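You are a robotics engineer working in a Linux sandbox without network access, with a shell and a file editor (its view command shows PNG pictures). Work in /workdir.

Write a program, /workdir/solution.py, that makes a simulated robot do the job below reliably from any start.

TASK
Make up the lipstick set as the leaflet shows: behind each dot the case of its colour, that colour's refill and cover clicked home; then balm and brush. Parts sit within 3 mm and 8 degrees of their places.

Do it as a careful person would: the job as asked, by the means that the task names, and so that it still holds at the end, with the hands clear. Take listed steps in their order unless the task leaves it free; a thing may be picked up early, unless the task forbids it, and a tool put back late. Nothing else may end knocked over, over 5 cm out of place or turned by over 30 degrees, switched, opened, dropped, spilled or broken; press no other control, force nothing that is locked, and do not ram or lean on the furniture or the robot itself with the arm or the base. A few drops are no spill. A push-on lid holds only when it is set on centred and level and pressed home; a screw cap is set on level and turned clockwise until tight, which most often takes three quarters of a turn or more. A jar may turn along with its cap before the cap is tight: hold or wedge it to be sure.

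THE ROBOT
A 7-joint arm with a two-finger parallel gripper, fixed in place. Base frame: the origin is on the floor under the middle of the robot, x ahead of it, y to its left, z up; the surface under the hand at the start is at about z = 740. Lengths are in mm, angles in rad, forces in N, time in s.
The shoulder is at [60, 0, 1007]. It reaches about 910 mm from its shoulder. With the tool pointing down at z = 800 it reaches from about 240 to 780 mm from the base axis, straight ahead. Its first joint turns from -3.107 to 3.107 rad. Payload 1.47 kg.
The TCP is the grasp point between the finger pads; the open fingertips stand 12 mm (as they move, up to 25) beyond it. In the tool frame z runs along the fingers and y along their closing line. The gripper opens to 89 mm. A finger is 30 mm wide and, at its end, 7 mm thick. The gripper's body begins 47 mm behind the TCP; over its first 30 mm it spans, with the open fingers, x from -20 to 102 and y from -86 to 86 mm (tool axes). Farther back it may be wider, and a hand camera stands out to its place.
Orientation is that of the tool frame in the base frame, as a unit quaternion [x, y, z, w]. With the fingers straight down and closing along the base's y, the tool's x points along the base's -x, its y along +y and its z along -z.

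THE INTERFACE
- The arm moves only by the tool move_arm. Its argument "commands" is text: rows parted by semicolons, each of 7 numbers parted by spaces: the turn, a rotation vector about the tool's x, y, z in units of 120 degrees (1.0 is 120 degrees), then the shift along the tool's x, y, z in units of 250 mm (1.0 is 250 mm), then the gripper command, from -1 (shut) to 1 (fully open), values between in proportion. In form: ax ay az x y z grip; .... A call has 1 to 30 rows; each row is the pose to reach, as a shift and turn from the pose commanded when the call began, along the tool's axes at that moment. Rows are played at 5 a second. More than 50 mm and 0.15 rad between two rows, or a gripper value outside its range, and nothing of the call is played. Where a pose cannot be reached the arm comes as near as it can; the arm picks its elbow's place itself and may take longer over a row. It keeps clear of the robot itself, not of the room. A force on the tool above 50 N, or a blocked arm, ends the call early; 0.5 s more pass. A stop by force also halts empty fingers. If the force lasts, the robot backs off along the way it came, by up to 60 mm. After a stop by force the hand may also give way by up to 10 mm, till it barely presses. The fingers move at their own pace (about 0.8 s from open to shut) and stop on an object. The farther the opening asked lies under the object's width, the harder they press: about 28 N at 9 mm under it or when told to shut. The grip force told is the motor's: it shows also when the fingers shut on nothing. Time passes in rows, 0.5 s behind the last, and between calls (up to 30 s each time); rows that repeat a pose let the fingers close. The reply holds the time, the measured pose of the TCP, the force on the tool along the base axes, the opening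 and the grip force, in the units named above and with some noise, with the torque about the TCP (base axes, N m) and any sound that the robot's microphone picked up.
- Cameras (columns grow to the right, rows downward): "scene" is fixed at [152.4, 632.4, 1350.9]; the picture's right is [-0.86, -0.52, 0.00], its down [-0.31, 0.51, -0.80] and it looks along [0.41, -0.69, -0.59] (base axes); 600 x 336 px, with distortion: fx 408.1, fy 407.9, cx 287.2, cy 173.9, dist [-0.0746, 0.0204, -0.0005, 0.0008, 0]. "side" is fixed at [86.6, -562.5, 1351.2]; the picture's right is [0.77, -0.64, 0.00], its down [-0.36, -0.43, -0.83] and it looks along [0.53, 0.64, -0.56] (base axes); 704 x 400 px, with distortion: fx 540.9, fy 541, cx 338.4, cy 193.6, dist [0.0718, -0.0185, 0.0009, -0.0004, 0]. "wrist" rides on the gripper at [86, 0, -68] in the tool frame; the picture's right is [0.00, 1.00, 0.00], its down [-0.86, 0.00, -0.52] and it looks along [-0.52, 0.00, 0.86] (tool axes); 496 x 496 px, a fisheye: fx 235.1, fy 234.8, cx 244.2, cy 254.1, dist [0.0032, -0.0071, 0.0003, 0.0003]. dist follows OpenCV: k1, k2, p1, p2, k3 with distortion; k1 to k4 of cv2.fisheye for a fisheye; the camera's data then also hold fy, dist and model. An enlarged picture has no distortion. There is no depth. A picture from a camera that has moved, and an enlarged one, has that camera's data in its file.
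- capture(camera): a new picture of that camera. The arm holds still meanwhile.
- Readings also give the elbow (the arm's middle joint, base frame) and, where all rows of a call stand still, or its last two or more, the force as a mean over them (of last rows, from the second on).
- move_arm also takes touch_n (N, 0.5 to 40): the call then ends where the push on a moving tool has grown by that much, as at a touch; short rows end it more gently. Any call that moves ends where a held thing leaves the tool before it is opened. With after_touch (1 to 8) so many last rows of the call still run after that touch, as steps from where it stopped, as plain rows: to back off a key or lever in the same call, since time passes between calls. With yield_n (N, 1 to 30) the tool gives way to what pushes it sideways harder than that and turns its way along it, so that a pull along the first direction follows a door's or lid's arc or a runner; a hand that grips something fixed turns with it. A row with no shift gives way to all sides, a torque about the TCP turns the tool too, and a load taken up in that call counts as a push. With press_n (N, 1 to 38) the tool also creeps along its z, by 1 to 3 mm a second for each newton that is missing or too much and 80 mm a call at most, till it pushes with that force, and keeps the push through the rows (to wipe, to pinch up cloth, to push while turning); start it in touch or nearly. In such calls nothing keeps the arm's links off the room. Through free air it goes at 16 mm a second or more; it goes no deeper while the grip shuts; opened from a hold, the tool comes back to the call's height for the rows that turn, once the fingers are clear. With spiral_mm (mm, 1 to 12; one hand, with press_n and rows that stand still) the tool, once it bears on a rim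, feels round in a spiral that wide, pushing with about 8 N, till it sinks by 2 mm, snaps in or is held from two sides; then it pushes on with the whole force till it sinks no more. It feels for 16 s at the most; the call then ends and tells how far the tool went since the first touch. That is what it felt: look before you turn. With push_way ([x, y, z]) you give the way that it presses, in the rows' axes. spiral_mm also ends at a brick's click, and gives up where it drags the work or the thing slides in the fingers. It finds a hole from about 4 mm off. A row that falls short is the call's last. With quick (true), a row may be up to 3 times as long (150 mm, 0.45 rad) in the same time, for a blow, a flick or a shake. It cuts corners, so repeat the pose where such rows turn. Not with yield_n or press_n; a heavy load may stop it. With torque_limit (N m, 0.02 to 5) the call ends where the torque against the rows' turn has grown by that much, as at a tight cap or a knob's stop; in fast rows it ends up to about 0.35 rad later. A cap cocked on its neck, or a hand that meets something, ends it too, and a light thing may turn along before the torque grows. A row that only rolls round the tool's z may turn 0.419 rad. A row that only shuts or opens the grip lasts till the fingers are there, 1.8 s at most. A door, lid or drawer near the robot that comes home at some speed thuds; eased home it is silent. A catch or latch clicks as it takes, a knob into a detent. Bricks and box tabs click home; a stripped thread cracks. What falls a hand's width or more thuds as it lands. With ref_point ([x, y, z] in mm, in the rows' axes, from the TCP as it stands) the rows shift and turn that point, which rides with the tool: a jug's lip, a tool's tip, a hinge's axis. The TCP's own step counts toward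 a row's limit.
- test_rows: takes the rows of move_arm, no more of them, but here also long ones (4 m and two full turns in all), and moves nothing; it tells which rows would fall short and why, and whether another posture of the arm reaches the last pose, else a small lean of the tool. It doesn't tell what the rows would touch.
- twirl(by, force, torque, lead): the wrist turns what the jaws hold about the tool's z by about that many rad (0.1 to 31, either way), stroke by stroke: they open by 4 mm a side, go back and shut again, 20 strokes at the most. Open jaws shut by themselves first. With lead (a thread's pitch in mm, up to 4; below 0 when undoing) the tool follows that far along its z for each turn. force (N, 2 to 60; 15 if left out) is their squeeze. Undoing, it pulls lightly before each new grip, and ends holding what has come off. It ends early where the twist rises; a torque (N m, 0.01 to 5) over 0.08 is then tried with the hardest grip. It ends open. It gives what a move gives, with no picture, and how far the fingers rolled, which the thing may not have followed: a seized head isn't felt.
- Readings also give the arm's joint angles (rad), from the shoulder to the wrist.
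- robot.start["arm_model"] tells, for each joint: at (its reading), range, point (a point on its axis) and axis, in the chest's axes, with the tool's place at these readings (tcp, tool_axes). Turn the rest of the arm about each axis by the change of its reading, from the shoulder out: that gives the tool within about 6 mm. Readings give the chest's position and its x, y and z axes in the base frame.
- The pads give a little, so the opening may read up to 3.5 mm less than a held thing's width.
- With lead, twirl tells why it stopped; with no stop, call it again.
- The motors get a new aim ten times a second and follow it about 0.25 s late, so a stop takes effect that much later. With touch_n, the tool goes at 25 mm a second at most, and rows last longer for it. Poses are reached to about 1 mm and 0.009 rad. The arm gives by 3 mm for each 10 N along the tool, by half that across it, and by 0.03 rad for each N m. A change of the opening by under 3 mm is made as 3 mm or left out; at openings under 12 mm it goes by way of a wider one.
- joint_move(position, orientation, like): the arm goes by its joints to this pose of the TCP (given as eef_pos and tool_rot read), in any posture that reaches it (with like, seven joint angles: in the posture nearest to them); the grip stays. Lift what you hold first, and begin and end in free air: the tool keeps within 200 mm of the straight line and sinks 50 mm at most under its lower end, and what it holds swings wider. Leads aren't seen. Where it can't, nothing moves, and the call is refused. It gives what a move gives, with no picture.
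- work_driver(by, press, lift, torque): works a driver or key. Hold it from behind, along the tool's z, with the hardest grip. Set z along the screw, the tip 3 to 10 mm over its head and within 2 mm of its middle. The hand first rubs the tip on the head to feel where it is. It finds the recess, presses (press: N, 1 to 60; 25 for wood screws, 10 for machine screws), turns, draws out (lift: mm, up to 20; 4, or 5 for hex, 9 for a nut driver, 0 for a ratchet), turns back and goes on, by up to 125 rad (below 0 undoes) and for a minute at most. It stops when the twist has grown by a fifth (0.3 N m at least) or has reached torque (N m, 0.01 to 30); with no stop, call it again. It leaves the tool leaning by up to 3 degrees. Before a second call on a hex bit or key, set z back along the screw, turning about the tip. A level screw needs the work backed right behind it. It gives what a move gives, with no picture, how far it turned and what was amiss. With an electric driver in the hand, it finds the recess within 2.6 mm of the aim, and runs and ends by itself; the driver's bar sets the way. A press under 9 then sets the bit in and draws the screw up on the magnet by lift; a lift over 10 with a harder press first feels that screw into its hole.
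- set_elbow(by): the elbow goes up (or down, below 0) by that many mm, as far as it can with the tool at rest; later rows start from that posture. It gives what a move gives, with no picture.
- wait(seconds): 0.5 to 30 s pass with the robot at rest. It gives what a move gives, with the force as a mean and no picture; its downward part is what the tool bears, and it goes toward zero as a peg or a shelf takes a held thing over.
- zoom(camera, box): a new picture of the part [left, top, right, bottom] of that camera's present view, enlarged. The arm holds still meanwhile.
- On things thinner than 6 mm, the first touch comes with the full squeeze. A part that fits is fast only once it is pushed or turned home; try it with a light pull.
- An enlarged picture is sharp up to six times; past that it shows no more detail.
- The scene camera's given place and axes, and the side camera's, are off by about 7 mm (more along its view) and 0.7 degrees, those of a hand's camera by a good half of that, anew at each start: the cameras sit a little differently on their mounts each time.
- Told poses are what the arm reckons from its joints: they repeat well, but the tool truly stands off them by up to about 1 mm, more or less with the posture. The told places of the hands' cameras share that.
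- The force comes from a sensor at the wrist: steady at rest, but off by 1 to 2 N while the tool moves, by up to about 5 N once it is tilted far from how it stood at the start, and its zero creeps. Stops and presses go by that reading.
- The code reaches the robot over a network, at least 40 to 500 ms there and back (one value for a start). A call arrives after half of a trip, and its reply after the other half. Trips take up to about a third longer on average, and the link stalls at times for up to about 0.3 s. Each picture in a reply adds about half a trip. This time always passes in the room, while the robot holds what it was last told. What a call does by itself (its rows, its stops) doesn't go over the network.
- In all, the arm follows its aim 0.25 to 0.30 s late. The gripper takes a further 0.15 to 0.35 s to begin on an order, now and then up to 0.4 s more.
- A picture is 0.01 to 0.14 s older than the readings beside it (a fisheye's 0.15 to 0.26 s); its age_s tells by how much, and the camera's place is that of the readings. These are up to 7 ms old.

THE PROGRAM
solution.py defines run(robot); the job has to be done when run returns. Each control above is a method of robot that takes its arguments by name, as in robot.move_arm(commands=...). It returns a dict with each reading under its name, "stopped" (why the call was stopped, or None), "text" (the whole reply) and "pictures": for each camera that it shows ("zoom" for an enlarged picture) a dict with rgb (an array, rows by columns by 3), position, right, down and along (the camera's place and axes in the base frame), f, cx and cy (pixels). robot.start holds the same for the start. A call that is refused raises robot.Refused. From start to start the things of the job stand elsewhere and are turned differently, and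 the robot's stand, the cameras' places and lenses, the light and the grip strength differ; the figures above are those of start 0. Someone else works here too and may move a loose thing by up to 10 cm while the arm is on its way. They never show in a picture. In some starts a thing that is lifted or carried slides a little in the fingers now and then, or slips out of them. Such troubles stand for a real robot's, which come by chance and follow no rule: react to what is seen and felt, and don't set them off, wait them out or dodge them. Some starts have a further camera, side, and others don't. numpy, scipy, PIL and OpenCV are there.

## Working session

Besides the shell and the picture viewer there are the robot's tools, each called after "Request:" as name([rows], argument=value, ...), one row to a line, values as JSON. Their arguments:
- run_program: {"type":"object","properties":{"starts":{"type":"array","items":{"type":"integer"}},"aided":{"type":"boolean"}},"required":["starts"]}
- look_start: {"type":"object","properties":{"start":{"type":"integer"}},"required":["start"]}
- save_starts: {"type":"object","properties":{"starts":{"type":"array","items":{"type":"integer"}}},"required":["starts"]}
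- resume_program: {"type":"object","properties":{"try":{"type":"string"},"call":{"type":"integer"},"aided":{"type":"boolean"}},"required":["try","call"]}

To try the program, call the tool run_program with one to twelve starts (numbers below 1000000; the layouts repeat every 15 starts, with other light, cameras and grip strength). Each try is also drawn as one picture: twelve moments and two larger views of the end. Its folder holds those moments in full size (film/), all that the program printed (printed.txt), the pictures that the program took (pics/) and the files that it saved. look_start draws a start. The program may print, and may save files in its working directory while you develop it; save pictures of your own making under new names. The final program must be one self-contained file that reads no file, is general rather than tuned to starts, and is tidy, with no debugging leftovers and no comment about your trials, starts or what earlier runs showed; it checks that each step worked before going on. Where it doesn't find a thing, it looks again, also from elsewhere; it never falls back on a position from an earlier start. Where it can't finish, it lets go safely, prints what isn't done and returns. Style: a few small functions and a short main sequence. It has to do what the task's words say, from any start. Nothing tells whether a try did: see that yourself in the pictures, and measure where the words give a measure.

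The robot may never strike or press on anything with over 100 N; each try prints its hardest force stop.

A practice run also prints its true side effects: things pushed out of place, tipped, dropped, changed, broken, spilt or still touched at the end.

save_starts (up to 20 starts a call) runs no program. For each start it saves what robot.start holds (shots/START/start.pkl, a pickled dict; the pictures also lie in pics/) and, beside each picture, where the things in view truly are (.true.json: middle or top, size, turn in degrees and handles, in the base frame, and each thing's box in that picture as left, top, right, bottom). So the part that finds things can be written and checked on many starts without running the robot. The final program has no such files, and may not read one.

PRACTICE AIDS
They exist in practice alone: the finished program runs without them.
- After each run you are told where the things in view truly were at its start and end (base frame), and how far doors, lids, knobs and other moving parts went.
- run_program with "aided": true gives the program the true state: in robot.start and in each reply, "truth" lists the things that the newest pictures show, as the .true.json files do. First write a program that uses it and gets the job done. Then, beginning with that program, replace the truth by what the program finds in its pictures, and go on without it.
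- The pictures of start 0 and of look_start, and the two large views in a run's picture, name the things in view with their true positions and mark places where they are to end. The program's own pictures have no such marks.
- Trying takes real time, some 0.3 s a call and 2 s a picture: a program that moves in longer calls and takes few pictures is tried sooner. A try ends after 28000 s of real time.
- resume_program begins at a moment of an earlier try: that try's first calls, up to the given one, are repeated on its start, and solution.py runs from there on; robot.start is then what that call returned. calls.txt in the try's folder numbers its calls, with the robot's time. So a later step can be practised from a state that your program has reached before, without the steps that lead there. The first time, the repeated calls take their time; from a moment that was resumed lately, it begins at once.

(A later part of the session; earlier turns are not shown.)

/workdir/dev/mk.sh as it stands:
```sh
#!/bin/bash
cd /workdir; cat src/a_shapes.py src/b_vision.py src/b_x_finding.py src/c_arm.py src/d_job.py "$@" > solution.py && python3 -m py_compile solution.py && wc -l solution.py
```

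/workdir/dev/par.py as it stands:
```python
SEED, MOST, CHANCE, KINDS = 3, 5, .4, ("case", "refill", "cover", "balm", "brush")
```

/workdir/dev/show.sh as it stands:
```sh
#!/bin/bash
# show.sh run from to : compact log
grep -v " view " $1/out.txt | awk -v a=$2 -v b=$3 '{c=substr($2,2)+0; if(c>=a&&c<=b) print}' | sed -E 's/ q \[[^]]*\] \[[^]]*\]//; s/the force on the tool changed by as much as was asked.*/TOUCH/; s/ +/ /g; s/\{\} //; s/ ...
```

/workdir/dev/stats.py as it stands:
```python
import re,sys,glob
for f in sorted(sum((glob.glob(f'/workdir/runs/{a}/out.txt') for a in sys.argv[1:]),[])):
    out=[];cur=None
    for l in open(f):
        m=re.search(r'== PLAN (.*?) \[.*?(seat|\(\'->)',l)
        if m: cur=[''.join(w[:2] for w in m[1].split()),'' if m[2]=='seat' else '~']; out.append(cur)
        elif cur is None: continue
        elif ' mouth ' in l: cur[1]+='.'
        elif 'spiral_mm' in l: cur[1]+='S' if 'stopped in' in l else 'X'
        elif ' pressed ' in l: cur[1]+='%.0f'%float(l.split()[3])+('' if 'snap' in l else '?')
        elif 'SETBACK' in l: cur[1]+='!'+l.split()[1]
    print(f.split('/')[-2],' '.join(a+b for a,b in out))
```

Request:
run_program(starts=[105,106,107,108,109,110,111,112], aided=true)

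```text
start 105: the program ran to its end; ended at 721 s after 450 calls; force stops 0; side effects: none; picture: runs/026_start105/film.png
truly, at the start (base frame, mm): lipstick stand middle [530.0, 31.0, 755.0], turned 160.0 degrees; red lipstick case middle [626.0, 161.0, 760.0], turned -65.0 degrees; pink lipstick case middle [534.0, 150.0, 760.0], turned -81.0 degrees; orange lipstick case middle [536.0, 300.0, 760.0], turned -88.0 degrees; purple lipstick case middle [698.0, 86.0, 760.0], turned 172.0 degrees; lip brush middle [569.0, -335.0, 795.0], turned -75.0 degrees; lip balm pot middle [692.0, 24.0, 758.0], turned -62.0 degrees; red lipstick refill middle [531.0, -189.0, 775.0], turned -75.0 degrees; red lipstick cover middle [659.0, 206.0, 750.0], turned -1.0 degrees; pink lipstick refill middle [556.0, -286.0, 775.0], turned -75.0 degrees; pink lipstick cover middle [585.0, 273.0, 762.0], turned -98.0 degrees; orange lipstick refill middle [647.0, -146.0, 748.0], turned 49.0 degrees; orange lipstick cover middle [565.0, 193.0, 762.0], turned -115.0 degrees; purple lipstick refill middle [544.0, -238.0, 775.0], turned -75.0 degrees; purple lipstick cover middle [575.0, 352.0, 750.0], turned -14.0 degrees; refill holder middle [544.0, -238.0, 752.0], turned -75.0 degrees
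truly, at the end (base frame, mm): lipstick stand middle [530.0, 31.0, 755.0], turned 160.0 degrees; red lipstick case middle [605.0, 20.0, 772.0], turned -79.0 degrees; pink lipstick case middle [558.0, 36.0, 772.0], turned -96.0 degrees; orange lipstick case middle [512.0, 52.0, 772.0], turned -118.0 degrees; purple lipstick case middle [464.0, 70.0, 772.0], turned 172.0 degrees; lip brush middle [567.0, -14.0, 802.0], turned 14.0 degrees; lip balm pot middle [473.0, 22.0, 770.0], turned -166.0 degrees; red lipstick refill middle [605.0, 20.0, 803.0], turned -60.0 degrees; red lipstick cover middle [605.0, 20.0, 815.0], turned 91.0 degrees; pink lipstick refill middle [558.0, 36.0, 803.0], turned -15.0 degrees; pink lipstick cover middle [558.0, 36.0, 815.0], turned -128.0 degrees; orange lipstick refill middle [512.0, 52.0, 803.0], turned 89.0 degrees; orange lipstick cover middle [512.0, 52.0, 815.0], turned -130.0 degrees; purple lipstick refill middle [464.0, 70.0, 803.0], turned -30.0 degrees; purple lipstick cover middle [464.0, 70.0, 815.0], turned 105.0 degrees; refill holder middle [542.0, -238.0, 752.0], turned -76.0 degrees
The set is made up.
clock 721 cpu 85 views 127

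start 106: the program ran to its end; ended at 731 s after 438 calls; force stops 0; side effects: none; picture: runs/026_start106/film.png
truly, at the start (base frame, mm): lipstick stand middle [458.0, -12.0, 755.0], turned 97.0 degrees; red lipstick case middle [561.0, 323.0, 760.0], turned -64.0 degrees; pink lipstick case middle [441.0, 192.0, 760.0], turned 122.0 degrees; orange lipstick case middle [456.0, 323.0, 760.0], turned -81.0 degrees; purple lipstick case middle [522.0, 243.0, 760.0], turned 134.0 degrees; lip brush middle [609.0, -276.0, 795.0], turned -104.0 degrees; lip balm pot middle [635.0, 50.0, 758.0], turned 105.0 degrees; red lipstick refill middle [644.0, -131.0, 775.0], turned -104.0 degrees; red lipstick cover middle [565.0, 172.0, 750.0], turned 99.0 degrees; pink lipstick refill middle [615.0, -414.0, 748.0], turned -67.0 degrees; pink lipstick cover middle [604.0, 283.0, 762.0], turned -106.0 degrees; orange lipstick refill middle [656.0, -82.0, 775.0], turned -104.0 degrees; orange lipstick cover middle [638.0, 132.0, 750.0], turned -177.0 degrees; purple lipstick refill middle [632.0, -179.0, 775.0], turned -104.0 degrees; purple lipstick cover middle [667.0, 349.0, 762.0], turned -74.0 degrees
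truly, at the end (base frame, mm): lipstick stand middle [458.0, -12.0, 755.0], turned 97.0 degrees; red lipstick case middle [482.0, -85.0, 772.0], turned -139.0 degrees; pink lipstick case middle [476.0, -35.0, 772.0], turned 48.0 degrees; orange lipstick case middle [469.0, 15.0, 772.0], turned -171.0 degrees; purple lipstick case middle [463.0, 64.0, 772.0], turned 119.0 degrees; lip brush middle [435.0, -66.0, 802.0], turned -74.0 degrees; lip balm pot middle [424.0, 34.0, 770.0], turned 105.0 degrees; red lipstick refill middle [482.0, -85.0, 803.0], turned -133.0 degrees; red lipstick cover middle [482.0, -85.0, 815.0], turned 60.0 degrees; pink lipstick refill middle [476.0, -35.0, 803.0], turned -134.0 degrees; pink lipstick cover middle [476.0, -35.0, 815.0], turned 179.0 degrees; orange lipstick refill middle [469.0, 15.0, 803.0], turned -178.0 degrees; orange lipstick cover middle [469.0, 15.0, 815.0], turned -92.0 degrees; purple lipstick refill middle [463.0, 64.0, 803.0], turned -29.0 degrees; purple lipstick cover middle [463.0, 64.0, 815.0], turned -134.0 degrees; refill holder middle [632.0, -179.0, 752.0], turned -104.0 degrees
The set is made up.
clock 731 cpu 83 views 123

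start 107: the program ran to its end; ended at 732 s after 470 calls; force stops 0; side effects: none; picture: runs/026_start107/film.png
truly, at the start (base frame, mm): lipstick stand middle [587.0, 92.0, 755.0], turned -14.0 degrees; red lipstick case middle [576.0, 282.0, 760.0], turned -119.0 degrees; pink lipstick case middle [613.0, 203.0, 760.0], turned 91.0 degrees; orange lipstick case middle [579.0, 359.0, 760.0], turned -115.0 degrees; purple lipstick case middle [529.0, 291.0, 760.0], turned -54.0 degrees; lip brush middle [683.0, -352.0, 795.0], turned -111.0 degrees; lip balm pot middle [491.0, -191.0, 758.0], turned 101.0 degrees; red lipstick refill middle [737.0, -212.0, 775.0], turned -111.0 degrees; red lipstick cover middle [713.0, 259.0, 762.0], turned -98.0 degrees; pink lipstick refill middle [701.0, -306.0, 775.0], turned -111.0 degrees; pink lipstick cover middle [653.0, 307.0, 762.0], turned -125.0 degrees; orange lipstick refill middle [755.0, -166.0, 775.0], turned -111.0 degrees; orange lipstick cover middle [728.0, 184.0, 762.0], turned -94.0 degrees; purple lipstick refill middle [719.0, -259.0, 775.0], turned -111.0 degrees; purple lipstick cover middle [690.0, 411.0, 750.0], turned 71.0 degrees; refill holder middle [719.0, -259.0, 752.0], turned -111.0 degrees
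truly, at the end (base frame, mm): lipstick stand middle [587.0, 92.0, 755.0], turned -14.0 degrees; red lipstick case middle [511.0, 96.0, 772.0], turned -135.0 degrees; pink lipstick case middle [559.0, 84.0, 772.0], turned 92.0 degrees; orange lipstick case middle [608.0, 72.0, 772.0], turned -145.0 degrees; purple lipstick case middle [657.0, 60.0, 772.0], turned -70.0 degrees; lip brush middle [546.0, 133.0, 802.0], turned -4.0 degrees; lip balm pot middle [642.0, 107.0, 770.0], turned -156.0 degrees; red lipstick refill middle [511.0, 96.0, 803.0], turned -82.0 degrees; red lipstick cover middle [511.0, 96.0, 815.0], turned -98.0 degrees; pink lipstick refill middle [559.0, 84.0, 803.0], turned -20.0 degrees; pink lipstick cover middle [559.0, 84.0, 815.0], turned -155.0 degrees; orange lipstick refill middle [608.0, 72.0, 803.0], turned -65.0 degrees; orange lipstick cover middle [608.0, 72.0, 815.0], turned -108.0 degrees; purple lipstick refill middle [657.0, 60.0, 803.0], turned -97.0 degrees; purple lipstick cover middle [657.0, 60.0, 815.0], turned 116.0 degrees
c336 the arm was stopped on its way
c368 the arm was stopped on its way
The set is made up.
clock 732 cpu 91 views 130

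start 108: the program ran to its end; ended at 760 s after 456 calls; force stops 0; side effects: none; picture: runs/026_start108/film.png
truly, at the start (base frame, mm): lipstick stand middle [451.0, 17.0, 755.0], turned -15.0 degrees; red lipstick case middle [491.0, 280.0, 760.0], turned -85.0 degrees; pink lipstick case middle [607.0, 30.0, 760.0], turned -52.0 degrees; orange lipstick case middle [426.0, 316.0, 760.0], turned -59.0 degrees; purple lipstick case middle [429.0, 193.0, 760.0], turned -99.0 degrees; lip brush middle [448.0, -349.0, 795.0], turned -105.0 degrees; lip balm pot middle [664.0, -307.0, 758.0], turned -160.0 degrees; red lipstick refill middle [486.0, -204.0, 775.0], turned -105.0 degrees; red lipstick cover middle [506.0, 188.0, 750.0], turned 154.0 degrees; pink lipstick refill middle [461.0, -300.0, 775.0], turned -105.0 degrees; pink lipstick cover middle [555.0, 256.0, 762.0], turned -108.0 degrees; orange lipstick refill middle [621.0, -43.0, 748.0], turned 2.0 degrees; orange lipstick cover middle [591.0, 204.0, 762.0], turned -83.0 degrees; purple lipstick refill middle [474.0, -252.0, 775.0], turned -105.0 degrees; purple lipstick cover middle [743.0, 322.0, 762.0], turned -109.0 degrees
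truly, at the end (base frame, mm): lipstick stand middle [450.0, 17.0, 755.0], turned -15.0 degrees; red lipstick case middle [374.0, 23.0, 772.0], turned -116.0 degrees; pink lipstick case middle [422.0, 10.0, 772.0], turned -51.0 degrees; orange lipstick case middle [471.0, -3.0, 772.0], turned -105.0 degrees; purple lipstick case middle [519.0, -16.0, 772.0], turned -129.0 degrees; lip brush middle [410.0, 58.0, 802.0], turned 15.0 degrees; lip balm pot middle [506.0, 32.0, 770.0], turned -55.0 degrees; red lipstick refill middle [374.0, 23.0, 803.0], turned -75.0 degrees; red lipstick cover middle [374.0, 23.0, 815.0], turned 105.0 degrees; pink lipstick refill middle [422.0, 10.0, 803.0], turned -164.0 degrees; pink lipstick cover middle [422.0, 10.0, 815.0], turned -138.0 degrees; orange lipstick refill middle [471.0, -3.0, 803.0], turned -73.0 degrees; orange lipstick cover middle [471.0, -3.0, 815.0], turned -98.0 degrees; purple lipstick refill middle [519.0, -16.0, 803.0], turned -45.0 degrees; purple lipstick cover middle [519.0, -16.0, 815.0], turned 177.0 degrees; refill holder middle [473.0, -252.0, 752.0], turned -105.0 degrees
The set is made up.
clock 760 cpu 86 views 131

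start 109: the program ran to its end; ended at 645 s after 377 calls; force stops 0; side effects: none; picture: runs/026_start109/film.png
truly, at the start (base frame, mm): lipstick stand middle [499.0, 4.0, 755.0], turned 166.0 degrees; red lipstick case middle [512.0, 229.0, 760.0], turned -74.0 degrees; pink lipstick case middle [647.0, 11.0, 760.0], turned -99.0 degrees; orange lipstick case middle [474.0, 185.0, 760.0], turned -95.0 degrees; purple lipstick case middle [599.0, 175.0, 760.0], turned -94.0 degrees; lip brush middle [615.0, -370.0, 795.0], turned -94.0 degrees; lip balm pot middle [495.0, -228.0, 758.0], turned 120.0 degrees; red lipstick refill middle [625.0, -220.0, 775.0], turned -94.0 degrees; red lipstick cover middle [679.0, 54.0, 762.0], turned -85.0 degrees; pink lipstick refill middle [618.0, -320.0, 775.0], turned -94.0 degrees; pink lipstick cover middle [688.0, 234.0, 762.0], turned -129.0 degrees; orange lipstick refill middle [629.0, -170.0, 775.0], turned -94.0 degrees; orange lipstick cover middle [639.0, 135.0, 762.0], turned -101.0 degrees; purple lipstick refill middle [622.0, -270.0, 775.0], turned -94.0 degrees; purple lipstick cover middle [569.0, 312.0, 762.0], turned -98.0 degrees; refill holder middle [622.0, -270.0, 752.0], turned -94.0 degrees
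truly, at the end (base frame, mm): lipstick stand middle [499.0, 4.0, 755.0], turned 166.0 degrees; red lipstick case middle [576.0, 0.0, 772.0], turned -105.0 degrees; pink lipstick case middle [528.0, 12.0, 772.0], turned -99.0 degrees; orange lipstick case middle [479.0, 24.0, 772.0], turned -124.0 degrees; purple lipstick case middle [430.0, 35.0, 772.0], turned -108.0 degrees; lip brush middle [541.0, -36.0, 802.0], turned 11.0 degrees; lip balm pot middle [444.0, -11.0, 770.0], turned 45.0 degrees; red lipstick refill middle [576.0, 0.0, 803.0], turned -79.0 degrees; red lipstick cover middle [576.0, 0.0, 815.0], turned -115.0 degrees; pink lipstick refill middle [528.0, 12.0, 803.0], turned -154.0 degrees; pink lipstick cover middle [528.0, 12.0, 815.0], turned -144.0 degrees; orange lipstick refill middle [479.0, 24.0, 803.0], turned -34.0 degrees; orange lipstick cover middle [479.0, 24.0, 815.0], turned -113.0 degrees; purple lipstick refill middle [430.0, 35.0, 803.0], turned -34.0 degrees; purple lipstick cover middle [430.0, 35.0, 815.0], turned -128.0 degrees; refill holder middle [621.0, -270.0, 752.0], turned -94.0 degrees
The set is made up.
clock 645 cpu 70 views 107

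start 110: the program ran to its end; ended at 758 s after 387 calls; force stops 0; side effects: none; picture: runs/026_start110/film.png
truly, at the start (base frame, mm): lipstick stand middle [522.0, -114.0, 755.0], turned -167.0 degrees; red lipstick case middle [448.0, 128.0, 760.0], turned -44.0 degrees; pink lipstick case middle [560.0, -7.0, 760.0], turned -98.0 degrees; orange lipstick case middle [536.0, 204.0, 760.0], turned -83.0 degrees; purple lipstick case middle [502.0, 129.0, 760.0], turned -79.0 degrees; lip brush middle [562.0, -469.0, 795.0], turned -102.0 degrees; lip balm pot middle [433.0, 51.0, 758.0], turned 50.0 degrees; red lipstick refill middle [593.0, -322.0, 775.0], turned -102.0 degrees; red lipstick cover middle [529.0, 45.0, 762.0], turned -107.0 degrees; pink lipstick refill middle [573.0, -420.0, 775.0], turned -102.0 degrees; pink lipstick cover middle [564.0, 118.0, 762.0], turned -71.0 degrees; orange lipstick refill middle [603.0, -273.0, 775.0], turned -102.0 degrees; orange lipstick cover middle [644.0, 38.0, 750.0], turned -113.0 degrees; purple lipstick refill middle [583.0, -371.0, 775.0], turned -102.0 degrees; purple lipstick cover middle [572.0, 260.0, 762.0], turned -115.0 degrees
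truly, at the end (base frame, mm): lipstick stand middle [522.0, -114.0, 755.0], turned -167.0 degrees; red lipstick case middle [593.0, -84.0, 772.0], turned -73.0 degrees; pink lipstick case middle [544.0, -95.0, 772.0], turned -68.0 degrees; orange lipstick case middle [495.0, -106.0, 772.0], turned -128.0 degrees; purple lipstick case middle [447.0, -117.0, 772.0], turned -110.0 degrees; lip brush middle [578.0, -132.0, 802.0], turned -132.0 degrees; lip balm pot middle [480.0, -153.0, 770.0], turned -41.0 degrees; red lipstick refill middle [593.0, -84.0, 803.0], turned -87.0 degrees; red lipstick cover middle [593.0, -84.0, 815.0], turned -121.0 degrees; pink lipstick refill middle [544.0, -95.0, 803.0], turned -27.0 degrees; pink lipstick cover middle [544.0, -95.0, 815.0], turned -100.0 degrees; orange lipstick refill middle [495.0, -106.0, 803.0], turned -57.0 degrees; orange lipstick cover middle [495.0, -106.0, 815.0], turned -91.0 degrees; purple lipstick refill middle [447.0, -117.0, 803.0], turned -57.0 degrees; purple lipstick cover middle [447.0, -117.0, 815.0], turned -159.0 degrees; leaflet middle [799.0, -177.0, 873.0], turned -94.0 degrees
The set is made up.
clock 758 cpu 74 views 111

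start 111: the program ran to its end; ended at 675 s after 444 calls; force stops 0; side effects: none; picture: runs/026_start111/film.png
truly, at the start (base frame, mm): lipstick stand middle [552.0, -47.0, 755.0], turned -57.0 degrees; red lipstick case middle [483.0, 129.0, 760.0], turned -99.0 degrees; pink lipstick case middle [537.0, 151.0, 760.0], turned -121.0 degrees; orange lipstick case middle [463.0, 282.0, 760.0], turned -71.0 degrees; purple lipstick case middle [625.0, 126.0, 760.0], turned -60.0 degrees; lip brush middle [688.0, -408.0, 795.0], turned -93.0 degrees; lip balm pot middle [692.0, -14.0, 758.0], turned 107.0 degrees; red lipstick refill middle [696.0, -259.0, 775.0], turned -93.0 degrees; red lipstick cover middle [718.0, 208.0, 762.0], turned -90.0 degrees; pink lipstick refill middle [720.0, -500.0, 748.0], turned 161.0 degrees; pink lipstick cover middle [562.0, 277.0, 762.0], turned -121.0 degrees; orange lipstick refill middle [699.0, -209.0, 775.0], turned -93.0 degrees; orange lipstick cover middle [735.0, 87.0, 762.0], turned -101.0 degrees; purple lipstick refill middle [694.0, -308.0, 775.0], turned -93.0 degrees; purple lipstick cover middle [644.0, 288.0, 762.0], turned -120.0 degrees
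truly, at the end (base frame, mm): lipstick stand middle [552.0, -47.0, 755.0], turned -57.0 degrees; red lipstick case middle [500.0, 8.0, 772.0], turned -144.0 degrees; pink lipstick case middle [527.0, -34.0, 772.0], turned -166.0 degrees; orange lipstick case middle [555.0, -76.0, 772.0], turned -132.0 degrees; purple lipstick case middle [582.0, -118.0, 772.0], turned -89.0 degrees; lip brush middle [550.0, 11.0, 802.0], turned 177.0 degrees; lip balm pot middle [603.0, -73.0, 770.0], turned 137.0 degrees; red lipstick refill middle [500.0, 8.0, 803.0], turned -78.0 degrees; red lipstick cover middle [500.0, 8.0, 815.0], turned -134.0 degrees; pink lipstick refill middle [527.0, -34.0, 803.0], turned -115.0 degrees; pink lipstick cover middle [527.0, -34.0, 815.0], turned 180.0 degrees; orange lipstick refill middle [555.0, -76.0, 803.0], turned -49.0 degrees; orange lipstick cover middle [555.0, -76.0, 815.0], turned -146.0 degrees; purple lipstick refill middle [582.0, -118.0, 803.0], turned -49.0 degrees; purple lipstick cover middle [582.0, -118.0, 815.0], turned -165.0 degrees
The set is made up.
clock 675 cpu 98 views 126

start 112: the program ran to its end; ended at 645 s after 407 calls; force stops 0; side effects: none; picture: runs/026_start112/film.png
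truly, at the start (base frame, mm): lipstick stand middle [408.0, -135.0, 755.0], turned -89.0 degrees; red lipstick case middle [490.0, 386.0, 760.0], turned -77.0 degrees; pink lipstick case middle [466.0, 167.0, 760.0], turned -86.0 degrees; orange lipstick case middle [611.0, 417.0, 760.0], turned -98.0 degrees; purple lipstick case middle [687.0, 234.0, 760.0], turned -98.0 degrees; lip brush middle [617.0, -167.0, 795.0], turned -68.0 degrees; lip balm pot middle [514.0, -257.0, 758.0], turned 156.0 degrees; red lipstick refill middle [561.0, -28.0, 775.0], turned -68.0 degrees; red lipstick cover middle [637.0, 331.0, 762.0], turned -70.0 degrees; pink lipstick refill middle [599.0, -121.0, 775.0], turned -68.0 degrees; pink lipstick cover middle [697.0, 342.0, 762.0], turned -101.0 degrees; orange lipstick refill middle [543.0, 18.0, 775.0], turned -68.0 degrees; orange lipstick cover middle [525.0, 243.0, 750.0], turned -148.0 degrees; purple lipstick refill middle [580.0, -75.0, 775.0], turned -68.0 degrees; purple lipstick cover middle [561.0, 455.0, 762.0], turned -109.0 degrees
truly, at the end (base frame, mm): lipstick stand middle [408.0, -135.0, 755.0], turned -89.0 degrees; red lipstick case middle [393.0, -61.0, 772.0], turned 178.0 degrees; pink lipstick case middle [394.0, -110.0, 772.0], turned -162.0 degrees; orange lipstick case middle [395.0, -160.0, 772.0], turned 171.0 degrees; purple lipstick case middle [396.0, -211.0, 772.0], turned -144.0 degrees; lip brush middle [437.0, -84.0, 802.0], turned -53.0 degrees; lip balm pot middle [438.0, -185.0, 770.0], turned -173.0 degrees; red lipstick refill middle [393.0, -61.0, 803.0], turned -113.0 degrees; red lipstick cover middle [393.0, -61.0, 815.0], turned -161.0 degrees; pink lipstick refill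 middle [394.0, -110.0, 803.0], turned 157.0 degrees; pink lipstick cover middle [394.0, -110.0, 815.0], turned 168.0 degrees; orange lipstick refill middle [395.0, -160.0, 803.0], turned -83.0 degrees; orange lipstick cover middle [395.0, -160.0, 815.0], turned -177.0 degrees; purple lipstick refill middle [396.0, -211.0, 803.0], turned -68.0 degrees; purple lipstick cover middle [396.0, -211.0, 815.0], turned 176.0 degrees; refill holder middle [579.0, -75.0, 752.0], turned -68.0 degrees
The set is made up.
clock 645 cpu 91 views 118
```

```bash
cd /workdir && python3 dev/stats.py '026_*'; dev/show.sh runs/026_start107 333 372 170 | grep -v "seen\|grip "| head -60; grep -h " mv " runs/026_*/out.txt | sed -E 's/.*\] \[[^]]*\] //' | sed -E 's/[0-9.]+/N/g' | cut -c1-110 | sort | uniq -c | sort -rn
```

```text
026_start105 puca. orca. pica.. reca. pure.15 orre~ orre.17 pire.13 rere.15 puco~ puco.13 orco.14 pico.13 reco~ reco.16 ba. br.
026_start106 puca. orca. pica. reca. pure.16 orre.15 pire~ pire.15 rere.15 puco.15 orco~ orco~ orco.17 pico.16 reco~ reco.15 ba. br.
026_start107 puca. orca. pica..S reca.. pure.15 orre.14 pire.16 rere.16 puco~ puco~ puco.13 orco.15 pico!c336 pico~ pico~!c368 pico.16 reco.18 ba. br.
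026_start108 puca.. orca.. pica. reca..S pure.14 orre~ orre~ orre.13 pire.14 rere.15 puco.13 orco.15 pico.16 reco~ reco.16 ba.. br.
026_start109 puca. orca. pica. reca.. pure.14 orre..16 pire.14 rere.16 puco.14 orco.14 pico.14 reco.16 ba. br..
026_start110 puca.. orca. pica. reca. pure.13 orre.14 pire.14 rere.16 puco.14 orco~ orco.14 pico.13 reco.15 ba. br.
026_start111 puca.. orca.. pica. reca. pure.15 orre.13 pire~ pire~ pire.13 rere.18 puco.15 orco.12 pico.13 reco.15 ba. br.
026_start112 puca. orca. pica.. reca. pure.16 orre.16 pire.16 rere.17 puco.13 orco~ orco~ orco.15 pico.17 reco.16 ba. br.
 514.3 c333 mv 5 {touch_n: 3.5} [652.6 306.2 782.9] [30. 0. 0.1] F [-0.2 0. 0. ] g 31.6 0.0 
 514.3 c333 forget (cover, pink)
 516.2 c334 mv 3 [652.6 306.1 783. ] [30. 0. 0.1] F [-0.2 -0.2 0.2] g 20.7 21.5 
 517.5 c335 mv 3 [653. 306. 846.2] [30. 0. 0.1] F [-0.1 -0.5 -0.1] g 20.7 22.1 
 519.3 c336 mv 11 [607. 199.2 898.4] [22.8 0.1 -0. ] F [ 0. -0.2 0.1] g 0.0 18.1 stopped in row 6: the held thing left the tool; the commanded pose is now the measured on
 519.3 c336 SETBACK the arm was stopped on its way
 524.6 c338 mv 2 [607. 199.2 898.2] [22.8 -0. 0. ] F [-0.1 -0.4 0.3] g 31.9 0.1 
 524.6 c340 == PLAN pink cover [655.24 273.99 750.5 ] [37. -0. -0.] (->, array([600. , 280. , 750.5]), array([-0.46, 0.89, 0. ])) cost 0.0
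 528.4 c341 mv 7 [655.1 273.4 826.4] [37. -0.1 0.1] F [-0.5 -0.1 0.3] g 31.9 0.1 
 530.1 c344 mv 2 [655.2 273.5 826.9] [37. 0. 0.1] F [-0.5 -0.4 0.4] g 31.9 0.1 
 533.3 c345 mv 13 {touch_n: 4.0} [654.5 274. 772.2] [37. 0. 0.1] F [-0.5 -0.7 0.1] g 31.9 0.0 
 534.7 c346 mv 4 {touch_n: 3.5} [655. 273.3 766.7] [37.4 0. 0.1] F [-0.3 -0.1 0.3] g 31.9 0.1 
 534.7 c346 forget (cover, pink)
 536.4 c347 mv 3 [655. 273.3 766.9] [37.3 0. 0.1] F [-0.3 -0.3 0.4] g 20.7 22.1 
 537.6 c348 mv 3 [655.1 273.9 829.3] [37.3 0. 0.1] F [-0.4 -0.3 0.1] g 20.7 21.1 
 541.1 c349 mv 14 [600.4 279.6 829.8] [117.1 -0.3 -0. ] F [ 0.2 -0.3 0.1] g 20.7 21.8 
 544.9 c352 mv 13 {touch_n: 4.0} [599.4 279.5 775.8] [117.1 -0.3 -0. ] F [-0.5 -0.1 0.3] g 20.7 22.3 
 545.9 c353 mv 2 {touch_n: 4.0} [599.5 279.6 776.1] [117.1 -0.3 -0. ] F [-0.3 -0.2 0.3] g 20.7 21.3 
 547.0 c354 mv 2 {touch_n: 4.0} [600.6 279.9 776. ] [117.1 -0.3 -0. ] F [-0.2 -0.3 0.1] g 20.7 21.8 
 548.0 c355 mv 2 {touch_n: 4.0} [599.6 278.6 776.1] [117.1 -0.3 -0. ] F [-0.1 -0.3 0.3] g 20.7 22.2 
 550.2 c356 mv 9 {touch_n: 3.5} [600.5 278.8 766.7] [117.1 -0.3 -0. ] F [-0.3 -0.5 0.5] g 20.7 22.0 stopped in row 8: TOUCH
 551.2 c357 mv 2 [599.7 278.8 766.4] [117.1 -0.3 -0. ] F [-0.2 -0.2 0.3] g 20.7 21.1 
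 552.8 c358 mv 3 [600. 278.8 766.5] [117.1 -0.3 -0. ] F [-0.1 -0.5 0.2] g 31.6 0.1 
 554.1 c359 mv 3 [600. 279. 826.8] [117.1 -0.2 -0.1] F [-0.4 -0.2 0.2] g 31.6 0.1 
 554.1 c359 == PLAN pink cover [599.94 279.51 750.5 ] [117. -40. -0.] (->, array([600. , 280. , 762.51]), array([0., 0., 1.])) cost 0.2
 556.7 c360 mv 9 [594.4 290.4 831. ] [117.4 -40.1 0.1] F [1.3 1.1 0.9] g 31.6 0.1 
 558.3 c363 mv 2 [589.1 287. 831.2] [116.9 -40. 0.1] F [0.8 0.9 0.9] g 31.6 0.0 
 561.6 c364 mv 13 {touch_n: 4.0} [589.2 287.2 776.9] [116.9 -40. 0.1] F [1.1 0.8 0.9] g 31.6 0.1 
 563.2 c365 mv 5 {touch_n: 3.5} [589. 287.2 770.5] [116.9 -40. 0.1] F [1.1 0.9 1. ] g 31.6 0.1 
 563.2 c365 forget (cover, pink)
 564.8 c366 mv 3 [589. 287.3 770.6] [116.9 -40. 0.1] F [1. 1.1 1.1] g 20.4 22.5 
 566.1 c367 mv 3 [589. 287.5 833.4] [117.1 -39.8 -0.1] F [1.2 1. 0.5] g 20.4 21.7 
 570.1 c368 mv 16 [605.5 260.3 837.4] [105.3 49.9 -0.1] F [-0.6 -1.6 -0.6] g 0.0 17.6 stopped in row 16: the held thing left the tool; the commanded pose is now the measu
 570.1 c368 SETBACK the arm was stopped on its way
 575.4 c370 mv 2 [605.3 260.4 837.4] [105.3 49.9 -0.1] F [-0.5 -1.6 -0.5] g 31.9 0.0 
 575.4 c372 == PLAN pink cover [596.18 279.41 762.51] [30. -0. 0.] -> seat cost 0.0
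   2243  
    143 stopped in row N: the force on the tool changed by as much as was asked; the commanded pose now lies on the ro
     64  snap
      2 stopped in row N: it sank and bears again, or is held from two sides; the commanded pose is now the measured o
      1 stopped in row N: the held thing left the tool; the commanded pose is now the measured one thud
      1 stopped in row N: the held thing left the tool; the commanded pose is now the measured one 
```

```bash
cd /workdir && sed -i 's/^SEED, MOST, CHANCE.*/SEED, MOST, CHANCE, KINDS = 4, 6, .55, ("case", "refill", "cover", "balm", "brush")/' dev/par.py && dev/mk.sh dev/log.py dev/par.py dev/drop.py
```

```text
1819 solution.py
```

Request:
run_program(starts=[113,114,115,116,117], aided=true)

```text
start 113: the program ran to its end; ended at 856 s after 648 calls; force stops 0; side effects: none; picture: runs/027_start113/film.png
truly, at the start (base frame, mm): lipstick stand middle [447.0, -128.0, 755.0], turned 112.0 degrees; red lipstick case middle [493.0, 208.0, 760.0], turned -58.0 degrees; pink lipstick case middle [400.0, 23.0, 760.0], turned 125.0 degrees; orange lipstick case middle [403.0, 247.0, 760.0], turned -91.0 degrees; purple lipstick case middle [626.0, 13.0, 760.0], turned -87.0 degrees; lip brush middle [616.0, -483.0, 795.0], turned -68.0 degrees; lip balm pot middle [745.0, -299.0, 758.0], turned 36.0 degrees; red lipstick refill middle [559.0, -344.0, 775.0], turned -68.0 degrees; red lipstick cover middle [545.0, 102.0, 762.0], turned -103.0 degrees; pink lipstick refill middle [597.0, -437.0, 775.0], turned -68.0 degrees; pink lipstick cover middle [565.0, 210.0, 762.0], turned -51.0 degrees; orange lipstick refill middle [633.0, -161.0, 748.0], turned -119.0 degrees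; orange lipstick cover middle [634.0, -68.0, 750.0], turned -13.0 degrees; purple lipstick refill middle [578.0, -391.0, 775.0], turned -68.0 degrees; purple lipstick cover middle [615.0, 236.0, 762.0], turned -86.0 degrees; leaflet middle [794.0, 11.0, 873.0], turned -90.0 degrees
truly, at the end (base frame, mm): lipstick stand middle [447.0, -128.0, 755.0], turned 112.0 degrees; red lipstick case middle [488.0, -192.0, 772.0], turned -118.0 degrees; pink lipstick case middle [469.0, -145.0, 772.0], turned 178.0 degrees; orange lipstick case middle [450.0, -99.0, 772.0], turned 118.0 degrees; purple lipstick case middle [432.0, -53.0, 772.0], turned -103.0 degrees; lip brush middle [616.0, -483.0, 795.0], turned -68.0 degrees; lip balm pot middle [745.0, -299.0, 758.0], turned 36.0 degrees; red lipstick refill middle [559.0, -344.0, 775.0], turned -68.0 degrees; red lipstick cover middle [545.0, 102.0, 762.0], turned -103.0 degrees; pink lipstick refill middle [597.0, -437.0, 775.0], turned -68.0 degrees; pink lipstick cover middle [565.0, 210.0, 762.0], turned -51.0 degrees; orange lipstick refill middle [620.0, -180.0, 768.0], turned 120.0 degrees; orange lipstick cover middle [636.0, -70.0, 751.0], turned -102.0 degrees; purple lipstick refill middle [432.0, -53.0, 803.0], turned -94.0 degrees; purple lipstick cover middle [615.0, 236.0, 762.0], turned -86.0 degrees; refill holder middle [578.0, -391.0, 752.0], turned -68.0 degrees
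c94 TEST DROP orange case
c132 TEST DROP pink case
c149 it is not in the fingers
c201 TEST DROP red case
c236 TEST DROP purple refill
c320 the arm was stopped on its way
c323 the arm was stopped on its way
c326 the arm was stopped on its way
Giving up for now: the arm was stopped on its way
Giving up for now: the arm was stopped on its way
Giving up for now: the arm was stopped on its way
Giving up for now: the arm was stopped on its way
Giving up for now: the arm was stopped on its way
Giving up for now: the arm was stopped on its way
Giving up for now: the arm was stopped on its way
Giving up for now: the arm was stopped on its way
Giving up for now: the arm was stopped on its way
Giving up for now: the arm was stopped on its way
Giving up for now: the arm was stopped on its way
Giving up for now: the arm was stopped on its way
Giving up for now: the arm was stopped on its way
Giving up for now: the arm was stopped on its way
Giving up for now: the arm was stopped on its way
Giving up for now: the arm was stopped on its way
Giving up for now: the arm was stopped on its way
Giving up for now: the arm was stopped on its way
Giving up for now: the arm was stopped on its way
Giving up for now: the arm was stopped on its way
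Giving up for now: the arm was stopped on its way
Giving up for now: the arm was stopped on its way
Giving up for now: the arm was stopped on its way
Giving up for now: the arm was stopped on its way
Giving up for now: the arm was stopped on its way
Giving up for now: the arm was stopped on its way
Not done: orange refill, pink refill, red refill, purple cover, orange cover, pink cover, red cover, balm, brush
clock 856 cpu 141 views 211

start 114: the program ran to its end; ended at 1140 s after 601 calls; force stops 0; side effects: none; picture: runs/027_start114/film.png
truly, at the start (base frame, mm): lipstick stand middle [566.0, -97.0, 755.0], turned -152.0 degrees; red lipstick case middle [481.0, 152.0, 760.0], turned -111.0 degrees; pink lipstick case middle [510.0, 68.0, 760.0], turned -93.0 degrees; orange lipstick case middle [530.0, 129.0, 760.0], turned -93.0 degrees; purple lipstick case middle [558.0, 32.0, 760.0], turned 22.0 degrees; lip brush middle [570.0, -490.0, 795.0], turned -110.0 degrees; lip balm pot middle [428.0, -340.0, 758.0], turned 13.0 degrees; red lipstick refill middle [620.0, -349.0, 775.0], turned -110.0 degrees; red lipstick cover middle [617.0, 120.0, 762.0], turned -119.0 degrees; pink lipstick refill middle [587.0, -443.0, 775.0], turned -110.0 degrees; pink lipstick cover middle [752.0, 184.0, 762.0], turned -87.0 degrees; orange lipstick refill middle [568.0, -226.0, 748.0], turned 175.0 degrees; orange lipstick cover middle [666.0, 79.0, 762.0], turned -128.0 degrees; purple lipstick refill middle [603.0, -396.0, 775.0], turned -110.0 degrees; purple lipstick cover middle [599.0, 174.0, 750.0], turned -20.0 degrees; refill holder middle [603.0, -396.0, 752.0], turned -110.0 degrees
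truly, at the end (base frame, mm): lipstick stand middle [566.0, -97.0, 755.0], turned -152.0 degrees; red lipstick case middle [626.0, -49.0, 772.0], turned -134.0 degrees; pink lipstick case middle [582.0, -73.0, 772.0], turned -95.0 degrees; orange lipstick case middle [538.0, -97.0, 772.0], turned -107.0 degrees; purple lipstick case middle [494.0, -120.0, 772.0], turned 6.0 degrees; lip brush middle [625.0, -100.0, 802.0], turned -125.0 degrees; lip balm pot middle [536.0, -145.0, 770.0], turned -3.0 degrees; red lipstick refill middle [626.0, -49.0, 803.0], turned -41.0 degrees; red lipstick cover middle [626.0, -49.0, 815.0], turned -134.0 degrees; pink lipstick refill middle [582.0, -73.0, 803.0], turned -169.0 degrees; pink lipstick cover middle [582.0, -73.0, 815.0], turned -102.0 degrees; orange lipstick refill middle [538.0, -97.0, 803.0], turned 105.0 degrees; orange lipstick cover middle [538.0, -97.0, 815.0], turned -129.0 degrees; purple lipstick refill middle [494.0, -120.0, 803.0], turned 5.0 degrees; purple lipstick cover middle [494.0, -120.0, 815.0], turned -93.0 degrees
c93 TEST DROP pink case
c107 TEST DROP red case
c182 TEST DROP purple refill
c215 things have moved
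c261 TEST DROP orange refill
c344 TEST DROP red refill
c434 TEST DROP purple cover
The set is made up.
clock 1140 cpu 109 views 166

start 115: the program ran to its end; ended at 993 s after 560 calls; force stops 0; side effects: none; picture: runs/027_start115/film.png
truly, at the start (base frame, mm): lipstick stand middle [634.0, 73.0, 755.0], turned 130.0 degrees; red lipstick case middle [517.0, 284.0, 760.0], turned -99.0 degrees; pink lipstick case middle [491.0, 125.0, 760.0], turned -99.0 degrees; orange lipstick case middle [531.0, 327.0, 760.0], turned -93.0 degrees; purple lipstick case middle [591.0, 219.0, 760.0], turned 142.0 degrees; lip brush middle [648.0, -319.0, 795.0], turned -98.0 degrees; lip balm pot middle [452.0, 46.0, 758.0], turned -9.0 degrees; red lipstick refill middle [667.0, -170.0, 775.0], turned -98.0 degrees; red lipstick cover middle [642.0, 277.0, 750.0], turned -17.0 degrees; pink lipstick refill middle [654.0, -269.0, 775.0], turned -98.0 degrees; pink lipstick cover middle [578.0, 280.0, 762.0], turned -83.0 degrees; orange lipstick refill middle [674.0, -121.0, 775.0], turned -98.0 degrees; orange lipstick cover middle [719.0, 241.0, 762.0], turned -93.0 degrees; purple lipstick refill middle [661.0, -220.0, 775.0], turned -98.0 degrees; purple lipstick cover middle [650.0, 370.0, 750.0], turned 9.0 degrees
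truly, at the end (base frame, mm): lipstick stand middle [634.0, 73.0, 755.0], turned 130.0 degrees; red lipstick case middle [693.0, 25.0, 772.0], turned -145.0 degrees; pink lipstick case middle [661.0, 63.0, 772.0], turned -155.0 degrees; orange lipstick case middle [629.0, 102.0, 772.0], turned -84.0 degrees; purple lipstick case middle [597.0, 140.0, 772.0], turned -178.0 degrees; lip brush middle [643.0, 15.0, 802.0], turned -83.0 degrees; lip balm pot middle [580.0, 94.0, 770.0], turned 21.0 degrees; red lipstick refill middle [693.0, 25.0, 803.0], turned -83.0 degrees; red lipstick cover middle [693.0, 25.0, 815.0], turned -135.0 degrees; pink lipstick refill middle [776.0, 154.0, 748.0], turned -170.0 degrees; pink lipstick cover middle [578.0, 280.0, 762.0], turned -83.0 degrees; orange lipstick refill middle [629.0, 102.0, 803.0], turned -85.0 degrees; orange lipstick cover middle [629.0, 102.0, 815.0], turned -138.0 degrees; purple lipstick refill middle [597.0, 140.0, 803.0], turned -21.0 degrees; purple lipstick cover middle [597.0, 140.0, 815.0], turned 74.0 degrees; refill holder middle [660.0, -220.0, 752.0], turned -97.0 degrees
c48 TEST DROP purple case
c86 TEST DROP orange case
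c162 TEST DROP pink case
c212 TEST DROP purple refill
c252 TEST DROP orange refill
c321 TEST DROP pink refill
c325 no grip reaches the pink refill
c325 the pink refill is wedged in
c327 no grip reaches the pink refill
c327 the pink refill is wedged in
c329 no grip reaches the pink refill
c329 the pink refill is wedged in
Giving up for now: the pink refill is wedged in
Giving up for now: the pink refill is wedged in
c437 it is not in the fingers
Giving up for now: the pink refill is wedged in
Giving up for now: the pink refill is wedged in
Not done: pink refill, pink cover
clock 993 cpu 211 views 166

start 116: the program ran to its end; ended at 1089 s after 632 calls; force stops 0; side effects: none; picture: runs/027_start116/film.png
truly, at the start (base frame, mm): lipstick stand middle [434.0, 33.0, 755.0], turned 12.0 degrees; red lipstick case middle [534.0, 335.0, 760.0], turned -53.0 degrees; pink lipstick case middle [520.0, 205.0, 760.0], turned -91.0 degrees; orange lipstick case middle [421.0, 309.0, 760.0], turned -126.0 degrees; purple lipstick case middle [460.0, 153.0, 760.0], turned -76.0 degrees; lip brush middle [576.0, -326.0, 795.0], turned -82.0 degrees; lip balm pot middle [709.0, -376.0, 758.0], turned -176.0 degrees; red lipstick refill middle [555.0, -177.0, 775.0], turned -82.0 degrees; red lipstick cover middle [615.0, 277.0, 762.0], turned -106.0 degrees; pink lipstick refill middle [569.0, -276.0, 775.0], turned -82.0 degrees; pink lipstick cover middle [600.0, 322.0, 762.0], turned -86.0 degrees; orange lipstick refill middle [548.0, -128.0, 775.0], turned -82.0 degrees; orange lipstick cover middle [580.0, 135.0, 750.0], turned 110.0 degrees; purple lipstick refill middle [562.0, -227.0, 775.0], turned -82.0 degrees; purple lipstick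 cover middle [634.0, 381.0, 762.0], turned -103.0 degrees; refill holder middle [562.0, -227.0, 752.0], turned -82.0 degrees
truly, at the end (base frame, mm): lipstick stand middle [434.0, 33.0, 755.0], turned 12.0 degrees; red lipstick case middle [364.0, 4.0, 772.0], turned -116.0 degrees; pink lipstick case middle [413.0, 14.0, 772.0], turned -123.0 degrees; orange lipstick case middle [461.0, 24.0, 772.0], turned -86.0 degrees; purple lipstick case middle [511.0, 34.0, 772.0], turned -90.0 degrees; lip brush middle [378.0, 52.0, 802.0], turned 38.0 degrees; lip balm pot middle [477.0, 70.0, 770.0], turned 139.0 degrees; red lipstick refill middle [364.0, 4.0, 803.0], turned -66.0 degrees; red lipstick cover middle [364.0, 4.0, 815.0], turned -136.0 degrees; pink lipstick refill middle [413.0, 14.0, 803.0], turned -96.0 degrees; pink lipstick cover middle [413.0, 14.0, 815.0], turned -161.0 degrees; orange lipstick refill middle [461.0, 24.0, 803.0], turned 128.0 degrees; orange lipstick cover middle [461.0, 24.0, 815.0], turned 105.0 degrees; purple lipstick refill middle [511.0, 34.0, 803.0], turned -36.0 degrees; purple lipstick cover middle [511.0, 34.0, 815.0], turned 123.0 degrees; refill holder middle [562.0, -226.0, 752.0], turned -82.0 degrees
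c72 TEST DROP orange case
c130 TEST DROP pink case
c168 things have moved
c180 TEST DROP red case
c263 TEST DROP orange refill
c322 TEST DROP pink refill
c423 TEST DROP purple cover
The set is made up.
clock 1089 cpu 127 views 171

start 117: the program ran to its end; ended at 1474 s after 633 calls; force stops 0; side effects: none; picture: runs/027_start117/film.png
truly, at the start (base frame, mm): lipstick stand middle [496.0, 8.0, 755.0], turned -4.0 degrees; red lipstick case middle [470.0, 348.0, 760.0], turned -76.0 degrees; pink lipstick case middle [529.0, 161.0, 760.0], turned -115.0 degrees; orange lipstick case middle [456.0, 307.0, 760.0], turned -84.0 degrees; purple lipstick case middle [578.0, 209.0, 760.0], turned 113.0 degrees; lip brush middle [490.0, -289.0, 795.0], turned -124.0 degrees; lip balm pot middle [443.0, 113.0, 758.0], turned -32.0 degrees; red lipstick refill middle [574.0, -164.0, 775.0], turned -124.0 degrees; red lipstick cover middle [698.0, 171.0, 762.0], turned -59.0 degrees; pink lipstick refill middle [518.0, -247.0, 775.0], turned -124.0 degrees; pink lipstick cover middle [661.0, 271.0, 750.0], turned 65.0 degrees; orange lipstick refill middle [602.0, -123.0, 775.0], turned -124.0 degrees; orange lipstick cover middle [603.0, 118.0, 762.0], turned -97.0 degrees; purple lipstick refill middle [546.0, -206.0, 775.0], turned -124.0 degrees; purple lipstick cover middle [630.0, 325.0, 762.0], turned -51.0 degrees
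truly, at the end (base frame, mm): lipstick stand middle [496.0, 8.0, 755.0], turned -4.0 degrees; red lipstick case middle [421.0, -1.0, 772.0], turned 167.0 degrees; pink lipstick case middle [471.0, -4.0, 772.0], turned 63.0 degrees; orange lipstick case middle [520.0, -8.0, 772.0], turned -126.0 degrees; purple lipstick case middle [570.0, -12.0, 772.0], turned -144.0 degrees; lip brush middle [449.0, 41.0, 802.0], turned -19.0 degrees; lip balm pot middle [549.0, 31.0, 770.0], turned 122.0 degrees; red lipstick refill middle [421.0, -1.0, 803.0], turned -109.0 degrees; red lipstick cover middle [421.0, -1.0, 815.0], turned -89.0 degrees; pink lipstick refill middle [471.0, -4.0, 803.0], turned -154.0 degrees; pink lipstick cover middle [471.0, -4.0, 815.0], turned 91.0 degrees; orange lipstick refill middle [589.0, -66.0, 748.0], turned -106.0 degrees; orange lipstick cover middle [603.0, 118.0, 762.0], turned -97.0 degrees; purple lipstick refill middle [570.0, -12.0, 803.0], turned 70.0 degrees; purple lipstick cover middle [570.0, -12.0, 815.0], turned -81.0 degrees; refill holder middle [546.0, -206.0, 752.0], turned -124.0 degrees
c50 TEST DROP purple case
c125 TEST DROP orange case
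c157 TEST DROP pink case
c207 TEST DROP red case
c211 no grip reaches the red case
c228 no grip reaches the red case
c282 the arm was stopped on its way
c286 no grip reaches the red case
c363 TEST DROP purple refill
c404 TEST DROP orange refill
c408 no grip reaches the orange refill
c408 the orange refill is wedged in
c410 no grip reaches the orange refill
c410 the orange refill is wedged in
c412 no grip reaches the orange refill
c412 the orange refill is wedged in
Giving up for now: the orange refill is wedged in
Giving up for now: the orange refill is wedged in
Giving up for now: the orange refill is wedged in
Giving up for now: the orange refill is wedged in
Not done: orange refill, orange cover
clock 1473 cpu 292 views 187
```

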